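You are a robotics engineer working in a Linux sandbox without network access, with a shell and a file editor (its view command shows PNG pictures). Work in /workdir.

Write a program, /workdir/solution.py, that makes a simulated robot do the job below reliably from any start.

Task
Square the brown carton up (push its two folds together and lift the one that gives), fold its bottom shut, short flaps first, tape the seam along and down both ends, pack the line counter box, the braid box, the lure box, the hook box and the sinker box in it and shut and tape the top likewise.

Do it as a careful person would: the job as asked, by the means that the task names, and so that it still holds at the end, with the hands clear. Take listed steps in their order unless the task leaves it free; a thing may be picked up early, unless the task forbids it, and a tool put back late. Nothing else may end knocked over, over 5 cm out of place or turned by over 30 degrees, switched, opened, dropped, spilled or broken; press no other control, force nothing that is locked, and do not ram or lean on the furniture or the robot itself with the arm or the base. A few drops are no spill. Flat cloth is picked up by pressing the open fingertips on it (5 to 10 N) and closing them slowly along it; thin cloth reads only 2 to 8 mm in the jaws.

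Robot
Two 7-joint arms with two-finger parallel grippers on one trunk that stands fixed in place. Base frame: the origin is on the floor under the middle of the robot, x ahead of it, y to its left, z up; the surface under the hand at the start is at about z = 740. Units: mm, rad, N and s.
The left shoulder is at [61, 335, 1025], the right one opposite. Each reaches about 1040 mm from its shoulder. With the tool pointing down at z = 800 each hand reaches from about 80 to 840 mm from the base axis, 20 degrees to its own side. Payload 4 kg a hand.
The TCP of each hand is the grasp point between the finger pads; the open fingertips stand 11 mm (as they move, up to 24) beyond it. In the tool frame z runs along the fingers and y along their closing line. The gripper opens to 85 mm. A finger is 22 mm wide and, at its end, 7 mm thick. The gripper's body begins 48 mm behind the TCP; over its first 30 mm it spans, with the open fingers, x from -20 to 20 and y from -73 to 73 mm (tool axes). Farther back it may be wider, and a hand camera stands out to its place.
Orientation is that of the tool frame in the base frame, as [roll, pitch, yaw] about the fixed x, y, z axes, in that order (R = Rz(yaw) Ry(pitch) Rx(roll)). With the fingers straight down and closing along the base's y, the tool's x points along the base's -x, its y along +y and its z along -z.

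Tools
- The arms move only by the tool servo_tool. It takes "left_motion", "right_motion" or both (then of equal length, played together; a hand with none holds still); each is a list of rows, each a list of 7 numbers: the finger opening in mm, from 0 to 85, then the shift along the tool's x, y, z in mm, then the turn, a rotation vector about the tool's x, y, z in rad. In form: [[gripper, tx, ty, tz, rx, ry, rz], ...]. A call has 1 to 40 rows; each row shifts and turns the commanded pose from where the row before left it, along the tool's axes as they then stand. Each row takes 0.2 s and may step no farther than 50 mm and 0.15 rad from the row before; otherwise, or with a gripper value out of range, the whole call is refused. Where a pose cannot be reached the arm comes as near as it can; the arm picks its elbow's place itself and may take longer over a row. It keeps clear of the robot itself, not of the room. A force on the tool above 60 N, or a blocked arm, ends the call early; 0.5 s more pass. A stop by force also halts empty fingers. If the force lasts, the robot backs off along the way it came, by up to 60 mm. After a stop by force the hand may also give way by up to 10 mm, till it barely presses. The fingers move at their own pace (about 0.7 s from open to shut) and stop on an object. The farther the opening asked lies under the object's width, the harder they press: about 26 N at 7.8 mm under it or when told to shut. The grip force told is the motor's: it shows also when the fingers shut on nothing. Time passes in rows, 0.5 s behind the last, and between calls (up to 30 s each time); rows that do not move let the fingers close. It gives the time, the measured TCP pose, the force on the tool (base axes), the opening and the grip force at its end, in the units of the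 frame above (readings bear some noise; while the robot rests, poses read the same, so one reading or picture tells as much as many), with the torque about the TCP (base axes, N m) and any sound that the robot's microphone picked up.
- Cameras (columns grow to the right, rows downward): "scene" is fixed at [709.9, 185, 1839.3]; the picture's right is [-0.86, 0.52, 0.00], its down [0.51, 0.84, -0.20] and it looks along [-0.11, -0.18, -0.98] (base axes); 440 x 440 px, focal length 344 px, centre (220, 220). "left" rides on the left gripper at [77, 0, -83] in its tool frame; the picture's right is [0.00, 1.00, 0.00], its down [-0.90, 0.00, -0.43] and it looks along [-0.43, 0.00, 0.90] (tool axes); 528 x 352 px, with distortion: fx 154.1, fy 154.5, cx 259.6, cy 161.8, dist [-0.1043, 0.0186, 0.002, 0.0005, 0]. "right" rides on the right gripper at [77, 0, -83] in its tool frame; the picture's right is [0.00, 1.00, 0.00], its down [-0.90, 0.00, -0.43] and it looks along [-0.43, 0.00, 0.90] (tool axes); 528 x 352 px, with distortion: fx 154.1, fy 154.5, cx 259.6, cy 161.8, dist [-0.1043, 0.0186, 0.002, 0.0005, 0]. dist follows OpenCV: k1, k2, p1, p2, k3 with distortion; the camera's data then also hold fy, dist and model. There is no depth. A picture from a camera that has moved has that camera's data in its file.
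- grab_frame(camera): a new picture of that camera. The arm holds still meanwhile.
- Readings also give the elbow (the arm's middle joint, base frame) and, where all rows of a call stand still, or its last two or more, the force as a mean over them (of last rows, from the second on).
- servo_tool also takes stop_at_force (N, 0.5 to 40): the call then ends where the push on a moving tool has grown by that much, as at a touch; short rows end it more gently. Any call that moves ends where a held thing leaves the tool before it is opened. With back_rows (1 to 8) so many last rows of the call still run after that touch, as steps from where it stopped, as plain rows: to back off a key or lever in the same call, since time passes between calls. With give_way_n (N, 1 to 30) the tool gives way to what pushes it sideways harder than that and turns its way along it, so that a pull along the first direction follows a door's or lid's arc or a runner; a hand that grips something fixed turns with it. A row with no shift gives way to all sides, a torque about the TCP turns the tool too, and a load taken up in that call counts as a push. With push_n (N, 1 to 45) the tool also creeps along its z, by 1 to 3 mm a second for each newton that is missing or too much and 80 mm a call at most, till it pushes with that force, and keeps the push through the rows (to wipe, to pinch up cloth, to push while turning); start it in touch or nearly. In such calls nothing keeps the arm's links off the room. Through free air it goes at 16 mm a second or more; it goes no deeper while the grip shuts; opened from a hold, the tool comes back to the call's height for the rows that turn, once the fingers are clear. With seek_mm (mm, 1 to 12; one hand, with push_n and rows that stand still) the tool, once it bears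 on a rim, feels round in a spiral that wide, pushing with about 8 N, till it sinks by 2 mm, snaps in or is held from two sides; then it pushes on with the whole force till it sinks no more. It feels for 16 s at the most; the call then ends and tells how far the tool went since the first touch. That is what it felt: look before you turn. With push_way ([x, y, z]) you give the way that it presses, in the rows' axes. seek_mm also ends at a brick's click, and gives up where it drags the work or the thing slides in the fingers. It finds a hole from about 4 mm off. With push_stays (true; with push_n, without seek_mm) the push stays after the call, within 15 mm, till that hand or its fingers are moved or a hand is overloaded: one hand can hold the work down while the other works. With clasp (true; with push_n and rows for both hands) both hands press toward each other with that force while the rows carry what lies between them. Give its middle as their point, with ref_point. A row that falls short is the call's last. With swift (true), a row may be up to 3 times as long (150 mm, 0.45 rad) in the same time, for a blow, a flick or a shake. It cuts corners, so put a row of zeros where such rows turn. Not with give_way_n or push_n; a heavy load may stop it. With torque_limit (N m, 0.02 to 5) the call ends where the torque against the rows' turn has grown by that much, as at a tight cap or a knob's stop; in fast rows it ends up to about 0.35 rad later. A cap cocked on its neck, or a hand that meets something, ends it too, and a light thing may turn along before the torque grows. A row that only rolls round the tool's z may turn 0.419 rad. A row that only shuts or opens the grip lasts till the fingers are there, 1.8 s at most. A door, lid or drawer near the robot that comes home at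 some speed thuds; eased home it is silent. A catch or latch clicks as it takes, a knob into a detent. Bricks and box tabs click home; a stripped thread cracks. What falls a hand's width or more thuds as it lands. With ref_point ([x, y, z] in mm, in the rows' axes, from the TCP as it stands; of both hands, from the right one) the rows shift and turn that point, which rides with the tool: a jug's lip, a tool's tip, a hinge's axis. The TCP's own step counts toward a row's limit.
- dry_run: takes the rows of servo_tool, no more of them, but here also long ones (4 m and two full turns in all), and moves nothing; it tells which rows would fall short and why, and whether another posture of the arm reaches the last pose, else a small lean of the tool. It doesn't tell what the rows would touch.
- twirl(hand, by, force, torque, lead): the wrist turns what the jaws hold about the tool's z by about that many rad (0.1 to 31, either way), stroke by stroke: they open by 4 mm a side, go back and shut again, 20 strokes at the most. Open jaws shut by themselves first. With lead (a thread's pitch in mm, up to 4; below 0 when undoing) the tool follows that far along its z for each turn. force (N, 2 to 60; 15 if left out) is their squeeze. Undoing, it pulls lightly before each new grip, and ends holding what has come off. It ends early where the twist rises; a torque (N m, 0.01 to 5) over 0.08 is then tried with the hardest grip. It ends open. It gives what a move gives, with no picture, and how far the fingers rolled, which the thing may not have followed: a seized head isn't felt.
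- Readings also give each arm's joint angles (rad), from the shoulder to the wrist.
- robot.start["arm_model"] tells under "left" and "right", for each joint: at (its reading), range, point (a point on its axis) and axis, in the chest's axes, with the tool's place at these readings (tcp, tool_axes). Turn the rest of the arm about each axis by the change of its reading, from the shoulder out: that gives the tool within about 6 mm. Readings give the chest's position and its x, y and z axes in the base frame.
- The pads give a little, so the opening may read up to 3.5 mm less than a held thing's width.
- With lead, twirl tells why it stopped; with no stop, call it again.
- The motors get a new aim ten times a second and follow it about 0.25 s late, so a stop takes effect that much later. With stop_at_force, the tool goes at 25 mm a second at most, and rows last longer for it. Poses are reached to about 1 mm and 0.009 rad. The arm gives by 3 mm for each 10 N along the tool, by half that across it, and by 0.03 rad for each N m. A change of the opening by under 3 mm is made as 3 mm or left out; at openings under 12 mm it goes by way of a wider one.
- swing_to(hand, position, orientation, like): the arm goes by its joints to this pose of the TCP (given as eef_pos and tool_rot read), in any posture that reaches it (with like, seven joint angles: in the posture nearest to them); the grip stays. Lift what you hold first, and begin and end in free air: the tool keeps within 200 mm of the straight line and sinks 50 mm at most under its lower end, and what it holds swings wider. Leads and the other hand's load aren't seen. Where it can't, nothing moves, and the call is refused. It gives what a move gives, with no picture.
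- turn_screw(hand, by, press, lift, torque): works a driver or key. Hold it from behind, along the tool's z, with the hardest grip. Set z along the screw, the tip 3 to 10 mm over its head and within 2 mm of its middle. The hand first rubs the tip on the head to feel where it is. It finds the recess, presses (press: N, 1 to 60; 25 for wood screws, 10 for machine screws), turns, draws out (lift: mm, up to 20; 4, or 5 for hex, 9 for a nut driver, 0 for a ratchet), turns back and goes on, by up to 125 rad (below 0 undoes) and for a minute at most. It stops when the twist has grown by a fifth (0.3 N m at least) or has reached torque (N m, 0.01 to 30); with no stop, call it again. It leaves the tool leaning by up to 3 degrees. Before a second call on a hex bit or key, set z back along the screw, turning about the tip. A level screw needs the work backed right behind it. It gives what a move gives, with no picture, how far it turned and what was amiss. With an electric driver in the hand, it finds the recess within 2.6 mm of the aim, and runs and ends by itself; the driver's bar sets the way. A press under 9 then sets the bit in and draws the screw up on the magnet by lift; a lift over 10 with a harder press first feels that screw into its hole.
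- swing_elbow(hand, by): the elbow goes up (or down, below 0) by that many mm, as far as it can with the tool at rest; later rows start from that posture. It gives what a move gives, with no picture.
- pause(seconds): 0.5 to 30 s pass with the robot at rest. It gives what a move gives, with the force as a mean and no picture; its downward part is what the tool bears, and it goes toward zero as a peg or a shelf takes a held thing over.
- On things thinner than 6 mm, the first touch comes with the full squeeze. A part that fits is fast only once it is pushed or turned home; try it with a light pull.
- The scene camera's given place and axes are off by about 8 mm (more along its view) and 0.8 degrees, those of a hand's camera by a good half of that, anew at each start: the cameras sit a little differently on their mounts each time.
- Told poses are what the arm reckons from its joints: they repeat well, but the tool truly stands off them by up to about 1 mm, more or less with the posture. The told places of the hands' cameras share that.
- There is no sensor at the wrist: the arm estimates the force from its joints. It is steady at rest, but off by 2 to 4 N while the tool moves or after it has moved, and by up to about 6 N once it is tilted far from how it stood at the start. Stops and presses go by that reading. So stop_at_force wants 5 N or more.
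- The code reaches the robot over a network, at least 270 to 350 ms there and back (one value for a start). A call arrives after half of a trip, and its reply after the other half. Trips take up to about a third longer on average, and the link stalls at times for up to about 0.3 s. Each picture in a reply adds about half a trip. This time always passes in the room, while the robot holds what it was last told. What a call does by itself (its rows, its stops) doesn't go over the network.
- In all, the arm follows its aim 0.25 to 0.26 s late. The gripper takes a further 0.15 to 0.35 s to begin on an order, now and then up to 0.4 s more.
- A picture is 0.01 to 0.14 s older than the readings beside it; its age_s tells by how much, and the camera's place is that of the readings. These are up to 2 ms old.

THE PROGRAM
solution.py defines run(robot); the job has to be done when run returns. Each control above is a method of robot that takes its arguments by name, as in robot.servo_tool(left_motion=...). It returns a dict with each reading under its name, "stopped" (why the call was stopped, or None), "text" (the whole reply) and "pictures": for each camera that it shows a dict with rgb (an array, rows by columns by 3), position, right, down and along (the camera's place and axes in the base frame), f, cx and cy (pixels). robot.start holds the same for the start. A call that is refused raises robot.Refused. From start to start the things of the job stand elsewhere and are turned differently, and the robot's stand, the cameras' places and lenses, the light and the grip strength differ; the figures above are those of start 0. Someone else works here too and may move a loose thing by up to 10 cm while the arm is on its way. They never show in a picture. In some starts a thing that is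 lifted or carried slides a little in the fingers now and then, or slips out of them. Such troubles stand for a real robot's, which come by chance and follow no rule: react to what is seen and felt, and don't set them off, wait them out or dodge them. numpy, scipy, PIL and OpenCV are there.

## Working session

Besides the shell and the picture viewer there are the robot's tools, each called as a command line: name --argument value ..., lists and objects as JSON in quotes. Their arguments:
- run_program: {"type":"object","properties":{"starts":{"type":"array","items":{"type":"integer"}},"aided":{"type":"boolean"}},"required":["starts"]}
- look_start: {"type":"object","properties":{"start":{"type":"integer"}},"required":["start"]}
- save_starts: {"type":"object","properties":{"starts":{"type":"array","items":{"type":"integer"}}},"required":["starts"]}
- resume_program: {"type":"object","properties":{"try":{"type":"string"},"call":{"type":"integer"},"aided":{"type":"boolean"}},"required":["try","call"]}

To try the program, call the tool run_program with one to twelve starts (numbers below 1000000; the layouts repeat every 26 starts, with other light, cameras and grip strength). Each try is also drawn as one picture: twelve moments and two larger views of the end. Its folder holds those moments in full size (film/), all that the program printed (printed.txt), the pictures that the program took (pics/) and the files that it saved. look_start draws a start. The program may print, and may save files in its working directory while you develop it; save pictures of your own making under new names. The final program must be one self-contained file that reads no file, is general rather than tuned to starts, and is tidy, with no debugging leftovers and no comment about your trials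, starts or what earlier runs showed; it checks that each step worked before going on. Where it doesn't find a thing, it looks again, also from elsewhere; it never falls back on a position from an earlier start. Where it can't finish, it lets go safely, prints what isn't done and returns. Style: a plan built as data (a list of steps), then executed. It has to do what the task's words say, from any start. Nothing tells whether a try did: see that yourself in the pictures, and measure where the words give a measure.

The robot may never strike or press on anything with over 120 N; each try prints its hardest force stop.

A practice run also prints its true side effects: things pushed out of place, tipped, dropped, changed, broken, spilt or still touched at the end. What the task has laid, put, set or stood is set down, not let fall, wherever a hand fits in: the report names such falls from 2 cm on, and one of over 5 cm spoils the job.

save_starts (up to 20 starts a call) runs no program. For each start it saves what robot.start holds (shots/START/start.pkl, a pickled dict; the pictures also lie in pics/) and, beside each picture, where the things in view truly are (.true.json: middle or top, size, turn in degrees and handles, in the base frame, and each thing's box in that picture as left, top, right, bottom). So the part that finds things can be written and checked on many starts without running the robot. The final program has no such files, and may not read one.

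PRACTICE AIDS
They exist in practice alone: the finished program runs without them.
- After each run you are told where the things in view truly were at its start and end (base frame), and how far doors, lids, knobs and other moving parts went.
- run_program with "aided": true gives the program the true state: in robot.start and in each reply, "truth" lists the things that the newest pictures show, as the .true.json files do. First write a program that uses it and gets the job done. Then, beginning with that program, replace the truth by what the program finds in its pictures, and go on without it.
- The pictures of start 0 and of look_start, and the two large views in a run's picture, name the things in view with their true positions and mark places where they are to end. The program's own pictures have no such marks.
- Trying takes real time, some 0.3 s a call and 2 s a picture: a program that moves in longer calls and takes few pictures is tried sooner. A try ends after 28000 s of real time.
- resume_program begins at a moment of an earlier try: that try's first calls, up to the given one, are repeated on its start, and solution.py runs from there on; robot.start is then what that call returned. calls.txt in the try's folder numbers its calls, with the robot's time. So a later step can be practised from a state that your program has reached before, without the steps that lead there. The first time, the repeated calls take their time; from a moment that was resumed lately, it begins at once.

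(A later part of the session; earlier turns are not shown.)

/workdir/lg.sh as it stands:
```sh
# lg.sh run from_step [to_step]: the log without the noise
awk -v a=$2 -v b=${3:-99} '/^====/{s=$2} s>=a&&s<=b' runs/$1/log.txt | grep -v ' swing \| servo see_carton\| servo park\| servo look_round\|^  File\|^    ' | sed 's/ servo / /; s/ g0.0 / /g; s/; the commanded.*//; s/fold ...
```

run_program --starts '[520,522,523,525,531,536,541,544,129,117]' --aided true

```text
start 520: the program ran to its end; ended at 1254 s after 561 calls; force stops 0; side effects: none; picture: runs/067_start520/film.png
truly, at the start (base frame, mm): line counter box middle [600.0, -205.0, 760.0], turned 102.0 degrees; brown carton inside top [731.0, 266.0, 818.0], turned -151.0 degrees; braid box middle [676.0, -33.0, 758.0], turned -44.0 degrees; lure box middle [444.0, -69.0, 754.0], turned -107.0 degrees; hook box middle [491.0, 42.0, 752.0], turned -137.0 degrees; sinker box middle [410.0, 55.0, 754.0], turned -139.0 degrees; brown carton back bottom flap middle [579.0, 231.0, 751.0], turned to 0.0 degrees (shut 90.0, open 0.0); brown carton back top flap middle [666.0, 76.0, 751.0], turned to 0.0 degrees (shut 90.0, open 0.0); brown carton right wall middle [592.0, 136.0, 744.0], turned to 2.0 degrees (shut 90.0, open 0.0); brown carton back wall middle [623.0, 153.0, 751.0], turned to 178.0 degrees (shut 90.0, open 0.0); brown carton front bottom flap middle [710.0, 304.0, 742.0], turned to 0.0 degrees (shut 90.0, open 0.0); carton leaflet middle [854.0, -264.0, 825.0], turned -135.0 degrees; brown carton left bottom flap middle [742.0, 318.0, 748.0], turned to 0.0 degrees (shut 90.0, open 0.0); brown carton left wall middle [784.0, 244.0, 748.0], turned to 2.0 degrees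 (shut 90.0, open 0.0)
truly, at the end (base frame, mm): brown carton middle [691.0, 194.0, 792.0], turned -72.0 degrees; brown carton left wall middle [584.0, 275.0, 792.0], turned to 88.0 degrees (shut 90.0, open 0.0); brown carton left top flap middle [597.0, 239.0, 839.0], turned to 90.0 degrees (shut 90.0, open 0.0)
truly, parts that move: brown carton back bottom flap turns from 90 (shut) to 0 (open) degrees: 0 at the start, -2.3 to 90.3 on the way, 90 at the end; brown carton back top flap turns from 90 (shut) to 0 (open) degrees: 0 at the start, -3.8 to 90.7 on the way, 90.2 at the end; brown carton right wall turns from 90 (shut) to 0 (open) degrees: 2 at the start, 2 to 92.8 on the way, 88 at the end; brown carton back wall turns from 90 (shut) to 0 (open) degrees: 178 at the start, 45 to 178 on the way, 92 at the end; brown carton front bottom flap turns from 90 (shut) to 0 (open) degrees: 0 at the start, 0 to 90.3 on the way, 90 at the end; brown carton left bottom flap turns from 90 (shut) to 0 (open) degrees: 0 at the start, 0 to 136.2 on the way, 89.7 at the end; brown carton left wall turns from 90 (shut) to 0 (open) degrees: 2 at the start, 2 to 135 on the way, 88 at the end; brown carton left top flap turns from 90 (shut) to 0 (open) degrees: 0 at the start, 0 to 129 on the way, 90 at the end
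done 18

start 522: the program ran to its end; ended at 1301 s after 581 calls; force stops 0; side effects: none; picture: runs/067_start522/film.png
truly, at the start (base frame, mm): line counter box middle [602.0, -220.0, 760.0], turned 145.0 degrees; brown carton inside top [688.0, 91.0, 818.0], turned -165.0 degrees; braid box middle [455.0, -205.0, 758.0], turned 139.0 degrees; lure box middle [347.0, -116.0, 754.0], turned -54.0 degrees; hook box middle [671.0, -170.0, 752.0], turned 112.0 degrees; sinker box middle [396.0, -31.0, 754.0], turned 51.0 degrees; brown carton back bottom flap middle [531.0, 96.0, 751.0], turned to 0.0 degrees (shut 90.0, open 0.0); brown carton back wall middle [554.0, 10.0, 751.0], turned to 178.0 degrees (shut 90.0, open 0.0); brown carton front bottom flap middle [676.0, 134.0, 742.0], turned to 0.0 degrees (shut 90.0, open 0.0); brown carton left bottom flap middle [711.0, 139.0, 748.0], turned to 0.0 degrees (shut 90.0, open 0.0); brown carton back top flap middle [576.0, -76.0, 751.0], turned to 0.0 degrees (shut 90.0, open 0.0); brown carton left wall middle [733.0, 57.0, 748.0], turned to 2.0 degrees (shut 90.0, open 0.0); brown carton front top flap middle [721.0, -38.0, 742.0], turned to 0.0 degrees (shut 90.0, open 0.0); brown carton left top flap middle [754.0, -26.0, 748.0], turned to 0.0 degrees (shut 90.0, open 0.0)
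truly, at the end (base frame, mm): brown carton middle [705.0, 73.0, 792.0], turned -93.0 degrees
truly, parts that move: brown carton back bottom flap turns from 90 (shut) to 0 (open) degrees: 0 at the start, -2.6 to 90.3 on the way, 90 at the end; brown carton back wall turns from 90 (shut) to 0 (open) degrees: 178 at the start, 45 to 178 on the way, 92 at the end; brown carton front bottom flap turns from 90 (shut) to 0 (open) degrees: 0 at the start, 0 to 90.3 on the way, 90 at the end; brown carton left bottom flap turns from 90 (shut) to 0 (open) degrees: 0 at the start, 0 to 134.1 on the way, 89.7 at the end; brown carton back top flap turns from 90 (shut) to 0 (open) degrees: 0 at the start, -4.7 to 90.6 on the way, 90.2 at the end; brown carton left wall turns from 90 (shut) to 0 (open) degrees: 2 at the start, 2 to 135 on the way, 88 at the end; brown carton front top flap turns from 90 (shut) to 0 (open) degrees: 0 at the start, 0 to 90.3 on the way, 90.3 at the end; brown carton left top flap turns from 90 (shut) to 0 (open) degrees: 0 at the start, 0 to 127.3 on the way, 90 at the end
done 18

start 523: the program ran to its end; ended at 1278 s after 593 calls; force stops 0; side effects: none; picture: runs/067_start523/film.png
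truly, at the start (base frame, mm): line counter box middle [485.0, -221.0, 760.0], turned -37.0 degrees; brown carton inside top [535.0, 264.0, 818.0], turned -135.0 degrees; braid box middle [423.0, -109.0, 758.0], turned -115.0 degrees; lure box middle [678.0, -30.0, 754.0], turned -95.0 degrees; hook box middle [344.0, -64.0, 752.0], turned -113.0 degrees; sinker box middle [293.0, 20.0, 754.0], turned -136.0 degrees; brown carton left bottom flap middle [532.0, 317.0, 748.0], turned to 0.0 degrees (shut 90.0, open 0.0); brown carton front bottom flap middle [504.0, 295.0, 742.0], turned to 0.0 degrees (shut 90.0, open 0.0); brown carton back bottom flap middle [398.0, 189.0, 751.0], turned to 0.0 degrees (shut 90.0, open 0.0); brown carton left wall middle [592.0, 257.0, 748.0], turned to 2.0 degrees (shut 90.0, open 0.0); brown carton back top flap middle [523.0, 63.0, 751.0], turned to 0.0 degrees (shut 90.0, open 0.0); brown carton back wall middle [460.0, 126.0, 751.0], turned to 178.0 degrees (shut 90.0, open 0.0); brown carton left top flap middle [651.0, 196.0, 748.0], turned to 0.0 degrees (shut 90.0, open 0.0); brown carton front top flap middle [629.0, 169.0, 742.0], turned to 0.0 degrees (shut 90.0, open 0.0)
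truly, at the end (base frame, mm): brown carton middle [602.0, 98.0, 792.0], turned -88.0 degrees; brown carton left wall middle [521.0, 203.0, 792.0], turned to 87.7 degrees (shut 90.0, open 0.0); brown carton left top flap middle [524.0, 165.0, 839.0], turned to 90.0 degrees (shut 90.0, open 0.0)
truly, parts that move: brown carton left bottom flap turns from 90 (shut) to 0 (open) degrees: 0 at the start, 0 to 131.2 on the way, 89.7 at the end; brown carton front bottom flap turns from 90 (shut) to 0 (open) degrees: 0 at the start, 0 to 90.8 on the way, 90 at the end; brown carton back bottom flap turns from 90 (shut) to 0 (open) degrees: 0 at the start, -2.3 to 90.3 on the way, 90 at the end; brown carton left wall turns from 90 (shut) to 0 (open) degrees: 2 at the start, 2 to 135 on the way, 87.7 at the end; brown carton back top flap turns from 90 (shut) to 0 (open) degrees: 0 at the start, -4.7 to 90.6 on the way, 90.1 at the end; brown carton back wall turns from 90 (shut) to 0 (open) degrees: 178 at the start, 45 to 178 on the way, 92.3 at the end; brown carton left top flap turns from 90 (shut) to 0 (open) degrees: 0 at the start, 0 to 127 on the way, 90 at the end; brown carton front top flap turns from 90 (shut) to 0 (open) degrees: 0 at the start, -2.1 to 90.3 on the way, 90.3 at the end
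done 18

start 525: the program ran to its end; ended at 1471 s after 669 calls; force stops 0; side effects: none; picture: runs/067_start525/film.png
truly, at the start (base frame, mm): line counter box middle [491.0, -165.0, 760.0], turned -22.0 degrees; brown carton inside top [608.0, 260.0, 818.0], turned -117.0 degrees; braid box middle [612.0, -109.0, 758.0], turned -58.0 degrees; lure box middle [459.0, -55.0, 754.0], turned -132.0 degrees; hook box middle [386.0, -27.0, 752.0], turned -150.0 degrees; sinker box middle [311.0, 44.0, 754.0], turned -143.0 degrees; brown carton front bottom flap middle [568.0, 281.0, 742.0], turned to 0.0 degrees (shut 90.0, open 0.0); brown carton left bottom flap middle [588.0, 310.0, 748.0], turned to 0.0 degrees (shut 90.0, open 0.0); brown carton back bottom flap middle [499.0, 148.0, 751.0], turned to 0.0 degrees (shut 90.0, open 0.0); brown carton left wall middle [663.0, 271.0, 748.0], turned to 2.0 degrees (shut 90.0, open 0.0); brown carton back wall middle [578.0, 107.0, 751.0], turned to 178.0 degrees (shut 90.0, open 0.0); brown carton left top flap middle [739.0, 232.0, 748.0], turned to 0.0 degrees (shut 90.0, open 0.0); brown carton front top flap middle [726.0, 199.0, 742.0], turned to 0.0 degrees (shut 90.0, open 0.0); brown carton back top flap middle [657.0, 66.0, 751.0], turned to 0.0 degrees (shut 90.0, open 0.0)
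truly, at the end (base frame, mm): brown carton middle [694.0, 156.0, 792.0], turned -76.0 degrees; brown carton left wall middle [593.0, 243.0, 792.0], turned to 87.6 degrees (shut 90.0, open 0.0); brown carton left top flap middle [604.0, 206.0, 839.0], turned to 89.7 degrees (shut 90.0, open 0.0)
truly, parts that move: brown carton front bottom flap turns from 90 (shut) to 0 (open) degrees: 0 at the start, 0 to 90.3 on the way, 90 at the end; brown carton left bottom flap turns from 90 (shut) to 0 (open) degrees: 0 at the start, 0 to 134.9 on the way, 89.7 at the end; brown carton back bottom flap turns from 90 (shut) to 0 (open) degrees: 0 at the start, -2.8 to 90.3 on the way, 90 at the end; brown carton left wall turns from 90 (shut) to 0 (open) degrees: 2 at the start, 2 to 135 on the way, 87.6 at the end; brown carton back wall turns from 90 (shut) to 0 (open) degrees: 178 at the start, 45 to 178 on the way, 92.4 at the end; brown carton left top flap turns from 90 (shut) to 0 (open) degrees: 0 at the start, 0 to 128.7 on the way, 89.7 at the end; brown carton front top flap turns from 90 (shut) to 0 (open) degrees: 0 at the start, -0.1 to 90.3 on the way, 89.3 at the end; brown carton back top flap turns from 90 (shut) to 0 (open) degrees: 0 at the start, -4.2 to 90.3 on the way, 89.2 at the end
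done 18

start 531: the program ran to its end; ended at 1314 s after 580 calls; force stops 0; side effects: none; picture: runs/067_start531/film.png
truly, at the start (base frame, mm): line counter box middle [621.0, -297.0, 760.0], turned -73.0 degrees; brown carton inside top [709.0, 170.0, 818.0], turned -140.0 degrees; braid box middle [675.0, -180.0, 758.0], turned -44.0 degrees; lure box middle [551.0, -141.0, 754.0], turned -142.0 degrees; hook box middle [462.0, -108.0, 752.0], turned -120.0 degrees; sinker box middle [440.0, -23.0, 754.0], turned 41.0 degrees; brown carton front bottom flap middle [681.0, 204.0, 742.0], turned to 0.0 degrees (shut 90.0, open 0.0); brown carton left bottom flap middle [710.0, 223.0, 748.0], turned to 0.0 degrees (shut 90.0, open 0.0); brown carton back bottom flap middle [566.0, 108.0, 751.0], turned to 0.0 degrees (shut 90.0, open 0.0); brown carton left wall middle [765.0, 158.0, 748.0], turned to 2.0 degrees (shut 90.0, open 0.0); brown carton back wall middle [622.0, 40.0, 751.0], turned to 178.0 degrees (shut 90.0, open 0.0); brown carton back top flap middle [679.0, -29.0, 751.0], turned to 0.0 degrees (shut 90.0, open 0.0); brown carton left top flap middle [819.0, 92.0, 748.0], turned to 0.0 degrees (shut 90.0, open 0.0); brown carton front top flap middle [794.0, 67.0, 742.0], turned to 0.0 degrees (shut 90.0, open 0.0)
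truly, at the end (base frame, mm): 
truly, parts that move: brown carton front bottom flap turns from 90 (shut) to 0 (open) degrees: 0 at the start, 0 to 90.5 on the way, 90 at the end; brown carton left bottom flap turns from 90 (shut) to 0 (open) degrees: 0 at the start, 0 to 133.3 on the way, 89.7 at the end; brown carton back bottom flap turns from 90 (shut) to 0 (open) degrees: 0 at the start, -2.5 to 90.3 on the way, 90 at the end; brown carton left wall turns from 90 (shut) to 0 (open) degrees: 2 at the start, 2 to 135 on the way, 88.2 at the end; brown carton back wall turns from 90 (shut) to 0 (open) degrees: 178 at the start, 45 to 178 on the way, 91.8 at the end; brown carton back top flap turns from 90 (shut) to 0 (open) degrees: 0 at the start, -4.3 to 90.5 on the way, 90.1 at the end; brown carton left top flap turns from 90 (shut) to 0 (open) degrees: 0 at the start, 0 to 127.7 on the way, 90 at the end; brown carton front top flap turns from 90 (shut) to 0 (open) degrees: 0 at the start, -0.7 to 90.3 on the way, 90.3 at the end
done 18

start 536: the program ran to its end; ended at 1331 s after 599 calls; force stops 0; side effects: none; picture: runs/067_start536/film.png
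truly, at the start (base frame, mm): line counter box middle [618.0, -315.0, 760.0], turned 16.0 degrees; brown carton inside top [669.0, 212.0, 818.0], turned -132.0 degrees; braid box middle [558.0, -195.0, 758.0], turned 166.0 degrees; lure box middle [756.0, -175.0, 754.0], turned 39.0 degrees; hook box middle [480.0, -125.0, 752.0], turned -115.0 degrees; sinker box middle [424.0, -63.0, 754.0], turned -69.0 degrees; brown carton back bottom flap middle [536.0, 130.0, 751.0], turned to 0.0 degrees (shut 90.0, open 0.0); brown carton right bottom flap middle [515.0, 101.0, 744.0], turned to -0.0 degrees (shut 90.0, open 0.0); brown carton front bottom flap middle [636.0, 241.0, 742.0], turned to 0.0 degrees (shut 90.0, open 0.0); brown carton left bottom flap middle [663.0, 265.0, 748.0], turned to 0.0 degrees (shut 90.0, open 0.0); brown carton back wall middle [602.0, 71.0, 751.0], turned to 178.0 degrees (shut 90.0, open 0.0); brown carton right wall middle [578.0, 44.0, 744.0], turned to 2.0 degrees (shut 90.0, open 0.0); brown carton left wall middle [726.0, 208.0, 748.0], turned to 2.0 degrees (shut 90.0, open 0.0); brown carton back top flap middle [668.0, 11.0, 751.0], turned to 0.0 degrees (shut 90.0, open 0.0); brown carton front top flap middle [768.0, 122.0, 742.0], turned to 0.0 degrees (shut 90.0, open 0.0); brown carton left top flap middle [789.0, 151.0, 748.0], turned to 0.0 degrees (shut 90.0, open 0.0)
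truly, at the end (base frame, mm): brown carton middle [708.0, 48.0, 792.0], turned -96.0 degrees
truly, parts that move: brown carton back bottom flap turns from 90 (shut) to 0 (open) degrees: 0 at the start, -2.7 to 90.3 on the way, 90 at the end; brown carton right bottom flap turns from 90 (shut) to 0 (open) degrees: -0 at the start, -0 to 132 on the way, 89.7 at the end; brown carton front bottom flap turns from 90 (shut) to 0 (open) degrees: 0 at the start, 0 to 90.3 on the way, 90 at the end; brown carton left bottom flap turns from 90 (shut) to 0 (open) degrees: 0 at the start, 0 to 134.6 on the way, 89.7 at the end; brown carton back wall turns from 90 (shut) to 0 (open) degrees: 178 at the start, 45 to 178 on the way, 91.4 at the end; brown carton right wall turns from 90 (shut) to 0 (open) degrees: 2 at the start, 2 to 92.8 on the way, 88.6 at the end; brown carton left wall turns from 90 (shut) to 0 (open) degrees: 2 at the start, 2 to 135 on the way, 88.6 at the end; brown carton back top flap turns from 90 (shut) to 0 (open) degrees: 0 at the start, -4.8 to 90.5 on the way, 90.2 at the end
done 18

start 541: the program ran to its end; ended at 1162 s after 555 calls; force stops 2, the hardest at 87 N; side effects: pc hooks on the floor; picture: runs/067_start541/film.png
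truly, at the start (base frame, mm): line counter box middle [712.0, -216.0, 760.0], turned -172.0 degrees; brown carton inside top [706.0, 228.0, 818.0], turned -124.0 degrees; braid box middle [526.0, -150.0, 758.0], turned -156.0 degrees; lure box middle [412.0, -72.0, 754.0], turned -46.0 degrees; hook box middle [656.0, -125.0, 752.0], turned -61.0 degrees; sinker box middle [475.0, -24.0, 754.0], turned 46.0 degrees; brown carton back bottom flap middle [586.0, 127.0, 751.0], turned to 0.0 degrees (shut 90.0, open 0.0); brown carton front bottom flap middle [670.0, 252.0, 742.0], turned to 0.0 degrees (shut 90.0, open 0.0); brown carton left bottom flap middle [692.0, 279.0, 748.0], turned to 0.0 degrees (shut 90.0, open 0.0); brown carton back wall middle [660.0, 78.0, 751.0], turned to 178.0 degrees (shut 90.0, open 0.0); brown carton back top flap middle [734.0, 29.0, 751.0], turned to 0.0 degrees (shut 90.0, open 0.0); brown carton left wall middle [763.0, 232.0, 748.0], turned to 2.0 degrees (shut 90.0, open 0.0); brown carton front top flap middle [817.0, 154.0, 742.0], turned to 0.0 degrees (shut 90.0, open 0.0); brown carton left top flap middle [834.0, 185.0, 748.0], turned to 0.0 degrees (shut 90.0, open 0.0)
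truly, at the end (base frame, mm): brown carton middle [600.0, -280.0, 792.0], turned 173.0 degrees; line counter box middle [539.0, -237.0, 767.0], turned 179.0 degrees; brown carton inside top [610.0, -204.0, 748.0], turned 173.0 degrees; braid box middle [620.0, -209.0, 764.0], turned -168.0 degrees; lure box middle [558.0, -169.0, 761.0], turned -176.0 degrees; sinker box middle [475.0, -24.0, 754.0], turned 46.0 degrees; brown carton front top flap middle [600.0, -281.0, 881.0], turned to -1.5 degrees (shut 90.0, open 0.0); brown carton back top flap middle [615.0, -126.0, 881.0], turned to -1.1 degrees (shut 90.0, open 0.0); brown carton right top flap middle [512.0, -190.0, 874.0], turned to 24.1 degrees (shut 90.0, open 0.0); brown carton back wall middle [615.0, -127.0, 792.0], turned to 92.1 degrees (shut 90.0, open 0.0); brown carton right wall middle [497.0, -189.0, 792.0], turned to 87.9 degrees (shut 90.0, open 0.0); brown carton front bottom flap middle [605.0, -242.0, 742.0], turned to 90.1 degrees (shut 90.0, open 0.0); brown carton left top flap middle [719.0, -218.0, 877.0], turned to -0.0 degrees (shut 90.0, open 0.0); brown carton right bottom flap middle [535.0, -192.0, 746.0], turned to 89.8 degrees (shut 90.0, open 0.0); brown carton left wall middle [719.0, -218.0, 792.0], turned to 87.9 degrees (shut 90.0, open 0.0); brown carton left bottom flap middle [681.0, -214.0, 746.0], turned to 89.8 degrees (shut 90.0, open 0.0)
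truly, parts that move: brown carton back bottom flap turns from 90 (shut) to 0 (open) degrees: 0 at the start, -2.6 to 90.3 on the way, 90.1 at the end; brown carton front bottom flap turns from 90 (shut) to 0 (open) degrees: 0 at the start, 0 to 90.3 on the way, 90.1 at the end; brown carton left bottom flap turns from 90 (shut) to 0 (open) degrees: 0 at the start, 0 to 133.1 on the way, 89.8 at the end; brown carton back wall turns from 90 (shut) to 0 (open) degrees: 178 at the start, 45 to 178 on the way, 92.1 at the end; brown carton back top flap turns from 90 (shut) to 0 (open) degrees: 0 at the start, -5.2 to 2.7 on the way, -1.1 at the end; brown carton left wall turns from 90 (shut) to 0 (open) degrees: 2 at the start, 2 to 135 on the way, 87.9 at the end; brown carton front top flap turns from 90 (shut) to 0 (open) degrees: 0 at the start, -1.5 to 3.2 on the way, -1.5 at the end; brown carton left top flap turns from 90 (shut) to 0 (open) degrees: 0 at the start, 0 to 0 on the way, -0 at the end
Could not pack the hook box: a move ended early (stopped in row 25 (left hand): the force on the tool passed its limit at 70 N (the readings are from after the stop); the commanded pose is now the measured one).
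Could not pack the hook box: a move ended early (stopped in row 3 (right hand): the force on the tool passed its limit at 87 N (the readings are from after the stop); the commanded pose is now the measured one).
Could not pack the hook box: the hook box is not to be seen.
FAILED step 12 Trouble('not done')

start 544: the program ran to its end; ended at 1295 s after 603 calls; force stops 0; side effects: none; picture: runs/067_start544/film.png
truly, at the start (base frame, mm): line counter box middle [636.0, -325.0, 760.0], turned 118.0 degrees; brown carton inside top [680.0, 104.0, 818.0], turned -144.0 degrees; braid box middle [737.0, -158.0, 758.0], turned -160.0 degrees; lure box middle [536.0, -224.0, 754.0], turned -34.0 degrees; hook box middle [445.0, -159.0, 752.0], turned 79.0 degrees; sinker box middle [371.0, -100.0, 754.0], turned 133.0 degrees; brown carton back bottom flap middle [533.0, 52.0, 751.0], turned to 0.0 degrees (shut 90.0, open 0.0); brown carton front bottom flap middle [654.0, 140.0, 742.0], turned to 0.0 degrees (shut 90.0, open 0.0); brown carton right bottom flap middle [506.0, 29.0, 744.0], turned to -0.0 degrees (shut 90.0, open 0.0); brown carton left bottom flap middle [685.0, 157.0, 748.0], turned to 0.0 degrees (shut 90.0, open 0.0); brown carton back top flap middle [636.0, -92.0, 751.0], turned to 0.0 degrees (shut 90.0, open 0.0); brown carton back wall middle [584.0, -20.0, 751.0], turned to 178.0 degrees (shut 90.0, open 0.0); brown carton left wall middle [735.0, 88.0, 748.0], turned to 2.0 degrees (shut 90.0, open 0.0); brown carton front top flap middle [758.0, -5.0, 742.0], turned to 0.0 degrees (shut 90.0, open 0.0); brown carton left top flap middle [784.0, 19.0, 748.0], turned to 0.0 degrees (shut 90.0, open 0.0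); carton leaflet middle [933.0, -354.0, 825.0], turned -135.0 degrees
truly, at the end (base frame, mm): brown carton middle [682.0, -11.0, 792.0], turned -106.0 degrees; brown carton right wall middle [577.0, -100.0, 792.0], turned to 88.1 degrees (shut 90.0, open 0.0)
truly, parts that move: brown carton back bottom flap turns from 90 (shut) to 0 (open) degrees: 0 at the start, -2.7 to 90.3 on the way, 90 at the end; brown carton front bottom flap turns from 90 (shut) to 0 (open) degrees: 0 at the start, 0 to 90.8 on the way, 90 at the end; brown carton right bottom flap turns from 90 (shut) to 0 (open) degrees: -0 at the start, -0 to 134.2 on the way, 89.7 at the end; brown carton left bottom flap turns from 90 (shut) to 0 (open) degrees: 0 at the start, 0 to 134.9 on the way, 89.7 at the end; brown carton back top flap turns from 90 (shut) to 0 (open) degrees: 0 at the start, -4.4 to 90.7 on the way, 90.2 at the end; brown carton back wall turns from 90 (shut) to 0 (open) degrees: 178 at the start, 45 to 178 on the way, 91.9 at the end; brown carton left wall turns from 90 (shut) to 0 (open) degrees: 2 at the start, 2 to 135 on the way, 88.1 at the end; brown carton front top flap turns from 90 (shut) to 0 (open) degrees: 0 at the start, -0.6 to 90.3 on the way, 90.3 at the end
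done 18

start 129: the program ran to its end; ended at 1311 s after 599 calls; force stops 0; side effects: none; picture: runs/067_start129/film.png
truly, at the start (base frame, mm): line counter box middle [631.0, -112.0, 760.0], turned -153.0 degrees; brown carton inside top [721.0, 295.0, 818.0], turned -129.0 degrees; braid box middle [532.0, 3.0, 758.0], turned -109.0 degrees; lure box middle [461.0, -86.0, 754.0], turned -58.0 degrees; hook box middle [371.0, 14.0, 752.0], turned -32.0 degrees; sinker box middle [424.0, 75.0, 754.0], turned -163.0 degrees; brown carton back bottom flap middle [591.0, 207.0, 751.0], turned to 0.0 degrees (shut 90.0, open 0.0); brown carton front bottom flap middle [687.0, 323.0, 742.0], turned to 0.0 degrees (shut 90.0, open 0.0); brown carton left bottom flap middle [712.0, 348.0, 748.0], turned to 0.0 degrees (shut 90.0, open 0.0); brown carton back wall middle [660.0, 151.0, 751.0], turned to 178.0 degrees (shut 90.0, open 0.0); brown carton left wall middle [777.0, 294.0, 748.0], turned to 2.0 degrees (shut 90.0, open 0.0); brown carton back top flap middle [728.0, 94.0, 751.0], turned to 0.0 degrees (shut 90.0, open 0.0); brown carton front top flap middle [824.0, 210.0, 742.0], turned to 0.0 degrees (shut 90.0, open 0.0); brown carton left top flap middle [843.0, 240.0, 748.0], turned to 0.0 degrees (shut 90.0, open 0.0)
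truly, at the end (base frame, mm): brown carton middle [730.0, 145.0, 792.0], turned -78.0 degrees; brown carton left wall middle [631.0, 235.0, 792.0], turned to 87.5 degrees (shut 90.0, open 0.0)
truly, parts that move: brown carton back bottom flap turns from 90 (shut) to 0 (open) degrees: 0 at the start, -2.6 to 90.3 on the way, 90 at the end; brown carton front bottom flap turns from 90 (shut) to 0 (open) degrees: 0 at the start, 0 to 90.3 on the way, 90 at the end; brown carton left bottom flap turns from 90 (shut) to 0 (open) degrees: 0 at the start, 0 to 134.2 on the way, 89.7 at the end; brown carton back wall turns from 90 (shut) to 0 (open) degrees: 178 at the start, 45 to 178 on the way, 92.5 at the end; brown carton left wall turns from 90 (shut) to 0 (open) degrees: 2 at the start, 2 to 135 on the way, 87.5 at the end; brown carton back top flap turns from 90 (shut) to 0 (open) degrees: 0 at the start, -4.6 to 90.6 on the way, 90.1 at the end; brown carton front top flap turns from 90 (shut) to 0 (open) degrees: 0 at the start, -0.1 to 90.3 on the way, 90.3 at the end; brown carton left top flap turns from 90 (shut) to 0 (open) degrees: 0 at the start, 0 to 128.8 on the way, 90 at the end
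done 18

start 117: the program ran to its end; ended at 1277 s after 578 calls; force stops 0; side effects: none; picture: runs/067_start117/film.png
truly, at the start (base frame, mm): line counter box middle [637.0, -292.0, 760.0], turned 44.0 degrees; brown carton inside top [637.0, 128.0, 818.0], turned -119.0 degrees; braid box middle [755.0, -131.0, 758.0], turned 39.0 degrees; lure box middle [425.0, -132.0, 754.0], turned -124.0 degrees; hook box middle [379.0, -34.0, 752.0], turned -73.0 degrees; sinker box middle [548.0, -195.0, 754.0], turned 27.0 degrees; brown carton left bottom flap middle [619.0, 178.0, 748.0], turned to 0.0 degrees (shut 90.0, open 0.0); brown carton front bottom flap middle [598.0, 149.0, 742.0], turned to 0.0 degrees (shut 90.0, open 0.0); brown carton back wall middle [603.0, -25.0, 751.0], turned to 178.0 degrees (shut 90.0, open 0.0); brown carton back bottom flap middle [525.0, 18.0, 751.0], turned to 0.0 degrees (shut 90.0, open 0.0); brown carton back top flap middle [681.0, -68.0, 751.0], turned to 0.0 degrees (shut 90.0, open 0.0); brown carton left wall middle [693.0, 137.0, 748.0], turned to 2.0 degrees (shut 90.0, open 0.0); brown carton left top flap middle [767.0, 96.0, 748.0], turned to 0.0 degrees (shut 90.0, open 0.0); brown carton front top flap middle [754.0, 63.0, 742.0], turned to 0.0 degrees (shut 90.0, open 0.0)
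truly, at the end (base frame, mm): brown carton middle [711.0, 106.0, 792.0], turned -86.0 degrees
truly, parts that move: brown carton left bottom flap turns from 90 (shut) to 0 (open) degrees: 0 at the start, 0 to 131.5 on the way, 89.7 at the end; brown carton front bottom flap turns from 90 (shut) to 0 (open) degrees: 0 at the start, 0 to 90.4 on the way, 90 at the end; brown carton back wall turns from 90 (shut) to 0 (open) degrees: 178 at the start, 45 to 178 on the way, 91.9 at the end; brown carton back bottom flap turns from 90 (shut) to 0 (open) degrees: 0 at the start, -2.6 to 90.3 on the way, 90 at the end; brown carton back top flap turns from 90 (shut) to 0 (open) degrees: 0 at the start, -4.7 to 90.7 on the way, 89.1 at the end; brown carton left wall turns from 90 (shut) to 0 (open) degrees: 2 at the start, 2 to 135 on the way, 88.1 at the end; brown carton left top flap turns from 90 (shut) to 0 (open) degrees: 0 at the start, 0 to 129.9 on the way, 89.7 at the end; brown carton front top flap turns from 90 (shut) to 0 (open) degrees: 0 at the start, -0.6 to 90.3 on the way, 89.5 at the end
done 18
```

```bash
cd /workdir; Q=1 W=230 bash lg.sh 067_start541 11 12 | head -70; cat /tmp/all.txt | cut -c1-200
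```

```text
==== 11 pack the lure box
  SEE carton #58  1s a0.58  645 72 89 | 92 2 0 -2 1 err [ 1.   0.9  0.3] | -0 2 2 -2 0 tilt 0 
  SEE lure box #59  0s a55 71 [412.7 -71.8 130.1] err [-0.3 -0.6  0.  -3.9  0. ]
372 854s take_box L 403 -62 864 F 1 0 0 g54.4 q[93 52 12 191 -18 38 18]  
  SEE lure box #60  0s a73 68 [411.8 -70.9 133.5] err [ 0.9 -0.7  0.  -0.5  0. ]
375 857s take_box L 402 -61 809 F 0 0 1 g54.4 q[92 62 10 196 -21 21 16]  
376 859s take_box L 402 -62 774 F 1 1 0 g54.4 q[90 70 6 197 -22 12 16]  
377 862s take_box L 402 -62 774 F 1 1 0 g37.6 q[90 70 6 197 -22 12 16]  
  SEE held #61 lure box [-2.1 -0.1 -4.3  0.3 -0.3 -1. ] 69 61 [-1.2  0.2 -0.1]
379 864s take_box L 403 -62 865 F 2 0 0 g37.6 q[100 52 20 192 -25 38 19]  
381 868s set_box_in L 627 46 972 F -0 -1 1 g37.6 q[18 96 -30 69 -16 158 119]  
  SEE carton #62  0s a0.50  647 73 89 | 92 -0 -1 -1 3 err [ 2.3 -1.2  0.4] | -0 -0 1 -1 2 tilt 0 
  SEE held #63 lure box [-2.1  0.2 -5.7  0.2 -0.3 -1.9] 69 61 [-1.1  0.9  0.5]
386 874s set_box_in L 629 46 859 F -0 -0 1 g37.6 q[16 104 -30 88 -14 132 126]  
387 878s set_box_in L 629 47 787 F -0 0 2 g37.6 q[16 112 -30 94 -13 119 131]  
388 880s let_go L 629 47 788 F -0 0 2 g45.1 q[16 112 -30 94 -13 119 131]  
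389 883s set_box_in L 629 46 972 F -0 0 0 g45.1 q[18 96 -32 68 -14 159 118]  
  SEE carton #64  1s a0.54  645 72 89 | 92 -1 0 -1 2 err [ 1.8  0.3  0.6] | -0 -1 1 -1 1 tilt 0 
  SEE inside #65 lure box True 73 66 at -39 21 -30 0 err [ 0.  -1.   1.   0.3  0. ]
==== 12 pack the hook box
  SEE carton #66  0s a0.54  645 73 89 | 92 -1 0 -1 2 err [ 2.   0.5  0.6] | -0 -1 1 -1 1 tilt 0 
  SEE hook box #67  0s a70 41 [ 657.1 -124.6  119.2] err [-0.2 -1.2  0.   0.2  0. ]
406 908s take_box L 651 -114 864 F -0 1 1 g54.0 q[43 122 -86 56 -239 -137 22]  
  SEE hook box #68  0s a72 41 [ 654.4 -123.2  119. ] err [ 2.4  0.5  0.   0.   0. ]
409 911s take_box L 649 -112 811 F 2 1 4 g54.0 q[41 126 -82 65 -239 -125 19]  
410 913s take_box L 650 -112 809 F 0 1 4 g54.0 q[42 126 -82 64 -239 -126 19]  STOP 8 stopped in row 5 (left hand): the force on the tool changed 
411 914s take_box L 648 -113 863 F -0 2 0 g54.0 q[42 120 -85 60 -240 -134 21]  
  SEE carton #69  0s a0.49  635 61 94 | 90 -1 -1 -1 2 err [-1.5  0.6 -0.1] | -2 0 0 -0 1 tilt 0 
  SEE hook box #70  0s a57 36 [ 655.  -125.1  123. ] err [ 0.5  0.9  0.   4.   0. ]
421 924s take_box L 654 -125 862 F 0 1 0 g54.0 q[47 124 -83 50 -240 -138 16]  
  SEE hook box #71  0s a71 33 [ 654.3 -123.   118.9] err [ 2.5  0.5  0.  -0.1  0. ]
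424 928s take_box L 654 -123 812 F 0 1 7 g54.0 q[44 129 -84 58 -237 -128 21]  
425 929s take_box L 654 -123 809 F 0 3 2 g54.0 q[44 130 -85 56 -237 -129 21]  STOP 8 stopped in row 4 (left hand): the force on the tool changed 
426 931s take_box L 654 -124 864 F 0 2 0 g54.0 q[46 124 -87 51 -238 -138 24]  
  SEE carton #72  0s a0.54  629 56 99 | 92 2 -1 -2 -1 err [ 1.2  0.7  0.3] | -0 0 0 -1 -2 tilt 0 
  SEE hook box #73  0s a56 49 [ 654.5 -125.4  121. ] err [ 0.4  1.5  0.   2.   0. ]
436 941s take_box L 654 -126 863 F 1 3 0 g54.0 q[46 124 -86 50 -238 -138 20]  
  SEE hook box #74 FAIL 0s a0 0 [ 654.5 -125.4  121. ] err [ 0.4  1.5  0.   2.   0. ]
445 958s see L 526 171 968 F 1 1 4 g54.0 q[-86 71 -117 195 -8 46 118]  
  SEE hook box #75  0s a67 61 [ 657.  -126.3  120.1] err [-1.6 -0.2  0.   1.1  0. ]
448 965s take_box L 651 -96 876 F -4 -1 6 g54.8 q[34 130 -120 48 92 150 308]  STOP 26 stopped in row 25 (left hand): the force on the tool passed  left hand out of reach, approached as far as the arm can: row 25 (row 25: joint 7 a
  TROUBLE Trouble('a move ended early (stopped in row 25 (left hand): the force on the tool passed its limit at 70 N (the readings are from after the stop)
449 967s withdraw L 654 -91 882 F 0 -1 3 g54.0 q[32 134 -147 47 117 157 306]  STOP 16 stopped in row 2 (left hand): the held thing left the tool; 
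450 971s withdraw L 652 -77 943 F 0 0 0 g54.0 q[38 136 -208 39 176 180 307]   left hand out of reach, approached as far as the arm can: row 18 (row 18: joint 7 at its end (1 is at the shou
453 983s withdraw R 344 -486 1066 F -3 2 1 g59.2 q[-190 85 -138 172 -14 138 173]  
  SEE carton #76  28s a0.49  636 -169 7 | 91 1 3 -1 2 err [ 1.   0.3  0.5] | -1 1 4 0 1 tilt 0 
  SEE carton #77  1s a0.49  636 -169 7 | 92 1 3 -1 2 err [ 1.5  0.1  0.4] | -0 1 4 0 1 tilt 0 
  SEE hook box #78  1s a73 43 [ 511.3 -241.2   98.9] err [-0.1  0.7  0.  -0.1  0. ]
478 1045s take_box R 511 -241 1174 F 0 0 -1 g54.0 q[-6 46 -72 96 48 187 124]  
488 1059s take_box R 512 -241 1173 F -1 -1 -1 g54.0 q[-3 45 -66 97 45 186 126]  
496 1070s take_box R 513 -241 869 F -0 -0 8 g54.0 q[-4 64 -53 170 58 100 96]  
  SEE hook box #79  0s a79 22 [ 511.1 -242.7   99. ] err [-1.5  1.1  0.  -0.   0. ]
499 1074s take_box R 517 -241 844 F 0 0 6 g55.6 q[-4 66 -51 174 61 89 93]  STOP 3 stopped in row 3 (right hand): the force on the tool passed 
  TROUBLE Trouble('a move ended early (stopped in row 3 (right hand): the force on the tool passed its limit at 87 N (the readings are from after the stop)
500 1078s withdraw L 339 570 1067 F 2 -0 3 g54.0 q[-169 62 -77 151 -39 160 208]   heard: thud
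503 1082s withdraw R 519 -240 854 F 2 0 3 g56.1 q[-5 65 -52 173 59 92 95]  STOP 16 stopped in row 3 (right hand): the held thing left the tool;
504 1086s withdraw R 512 -230 922 F -1 -0 -1 g54.0 q[-6 55 -58 165 50 109 101]  
  SEE carton #80  7s a0.47  609 -201 -7 | 92 6 2 2 -7 err [ 0.9  2.6  0.6] | 0 6 3 -22 -5 tilt 0 BAD
  SEE carton #81  1s a0.47  609 -202 -7 | 91 5 2 3 -6 err [ 1.3  2.   0.3] | -1 5 3 -21 -5 tilt 0 BAD
  SEE hook box #82 FAIL 1s a20 0 [ 511.1 -242.7   99. ] 
521 1113s see L 382 54 970 F 3 1 3 g54.0 q[-70 42 -128 233 -96 11 167]  
523 1116s see R 384 -539 969 F -2 1 1 g54.0 q[-152 70 -78 165 -24 129 206]  
  SEE hook box #83 FAIL 1s a18 0 [ 511.1 -242.7   99. ] 
528 1121s see L 310 -12 971 F 3 1 2 g54.0 q[-17 32 -142 240 -136 -50 129]  
530 1122s see R 311 -472 969 F -2 1 0 g54.0 q[-187 39 -85 212 -47 105 218]  
  SEE hook box att0 #84 FAIL 1s a16 0 [ 511.1 -242.7   99. ] 
535 1127s see L 242 -83 971 F 3 3 3 g54.0 q[73 48 -113 217 -170 -114 96]  
537 1130s see R 243 -402 969 F -3 2 1 g54.0 q[-234 -1 -74 250 -68 120 257]  
  SEE hook box att0 #85 FAIL 1s a17 0 [ 511.1 -242.7   99. ] 
  TROUBLE Trouble('the hook box is not to be seen') ['f', 'pack', 'see']
0 r-15/0 l-11/-5 l15/-5 l15/10 l15/0 [600. 140. 110.] [620. 160. 110.] sw 24 35s 7 run_tape limit q7 3; 7 lay_gun_down limit q1 3;
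1 r-15/0 l-11/0 l11/-10 l15/0 l15/-15 [620.  70.  90.] [630.  90.  95.] sw 21 172s
2 r-15/0 l-11/0 l11/-15 r11/20 l15/-20 [640.  70.  90.] [620.  50.  85.] sw 23 45s
3 r-15/0 l-11/0 r15/0 l15/10 l15/0 [520.  90.  95.] [520.  90.  95.] sw 43 69s 9 sweep l REACH 431; 16 run_tape limit q7 3;
4 r-15/0 l-11/0 l15/-5 l15/0 l15/-5 [620.  90.  95.] [620. 110. 100.] sw 29 49s 9 sweep l REACH 346; 15 fold_long_flaps limit q7 3;
5 l-15/0 l-11/5 l15/-5 l15/10 l15/0 [620. 110. 100.] [620. 130. 105.] sw 42 66s
6 r-15/0 l-11/0 l15/-20 l15/10 l15/-5 [620. 140. 105.] [630. 140. 105.] sw 33 63s 9 sweep l REACH 345;
7 r-15/0 r-15/10 l15/-20 l15/0 l15/-10 [630.  90.  95.] [630.  90.  95.] sw 32 65s
8 r-15/0 l-11/0 l15/0 l15/10 l15/-5 [580. 110. 100.] [600. 120. 105.] sw 30 48s 11 take_box limit q7 4; 15 fold_long_flaps limit q7 3; 16 run_tape limit q7 3;
9 r-15/0 l-11/-5 l15/0 l15/10 l15/0 [560. 160. 110.] [600. 170. 110.] sw 22 36s
10 l-15/0 l-15/20 l15/-5 l15/10 l15/0 [610. 130. 105.] [630. 140. 105.] sw 33 103s
11 r-15/0 r-15/10 l11/-20 l11/0 l11/-20 [630.  40.  85.] [640.  60.  85.] sw 25 40s 3 overbend l table 1; 7 run_tape limit q7 3;
12 r-15/0 r-11/10 l11/-10 r7/20 l15/-15 [650.  90.  95.] [620.  70.  90.] sw 32 35s
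13 r-15/0 r-11/10 l11/-10 l15/0 l15/-20 [600.  30.  80.] [620.  70.  90.] sw 33 37s
14 r-15/0 r-15/10 l15/-5 l15/10 l15/0 [580.  90.  95.] [610. 110. 100.] sw 41 182s 9 sweep l REACH 357;
15 r-15/0 r-15/10 l11/-10 l15/0 l15/-10 [630.  90.  95.] [630.  90.  95.] sw 28 44s 3 overbend l table 1;
16 r-15/0 l-11/10 r7/10 l11/0 l15/-20 [600.  30.  80.] [630.  70.  90.] sw 32 58s 16 run_tape limit q7 3;
17 r-15/0 l-11/0 l11/-10 l15/0 l15/-10 [650.  90.  95.] [640. 120. 105.] sw 33 47s 9 sweep l REACH 337;
18 r-15/0 l-11/0 l15/-5 l15/10 l15/0 [600. 120. 105.] [620. 140. 105.] sw 34 55s 7 run_tape limit q7 3; 9 sweep l REACH 354;
19 r-15/0 l-11/10 l11/-15 l11/0 l15/-20 [660.  90.  95.] [630.  70.  90.] sw 28 70s 3 overbend l table 1;
20 r-15/0 l-11/0 l15/-5 l15/10 l15/0 [590.  70.  90.] [600.  90.  95.] sw 25 56s 7 run_tape limit q7 3; 9 sweep l REACH 331;
21 r-15/0 l-11/0 l11/-15 l11/10 l15/-20 [660.  70.  95.] [640.  70.  90.] sw 37 67s
22 r-15/0 l-11/0 l11/-15 l15/0 l15/-10 [620.  90.  95.] [630.  90.  95.] sw 24 43s
23 r-15/0 l-11/0 l11/-10 l15/0 l15/-10 [640.  90.  95.] [640. 110. 100.] sw 24 92s 9 sweep l REACH 339;
24 r-15/0 r-11/5 r15/5 r15/15 r15/10 [580.   0.  75.] [600.  10.  75.] sw 27 36s 7 run_tape limit q7 3; 16 run_tape limit q7 3;
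25 r-15/0 l-11/5 l11/-10 l15/0 l15/-10 [660. 100. 100.] [650. 120. 105.] sw 40 35s 9 sweep l REACH 335; 16 taped r arm-thing -0; 18 clear_hands r arm-thing -0;
```

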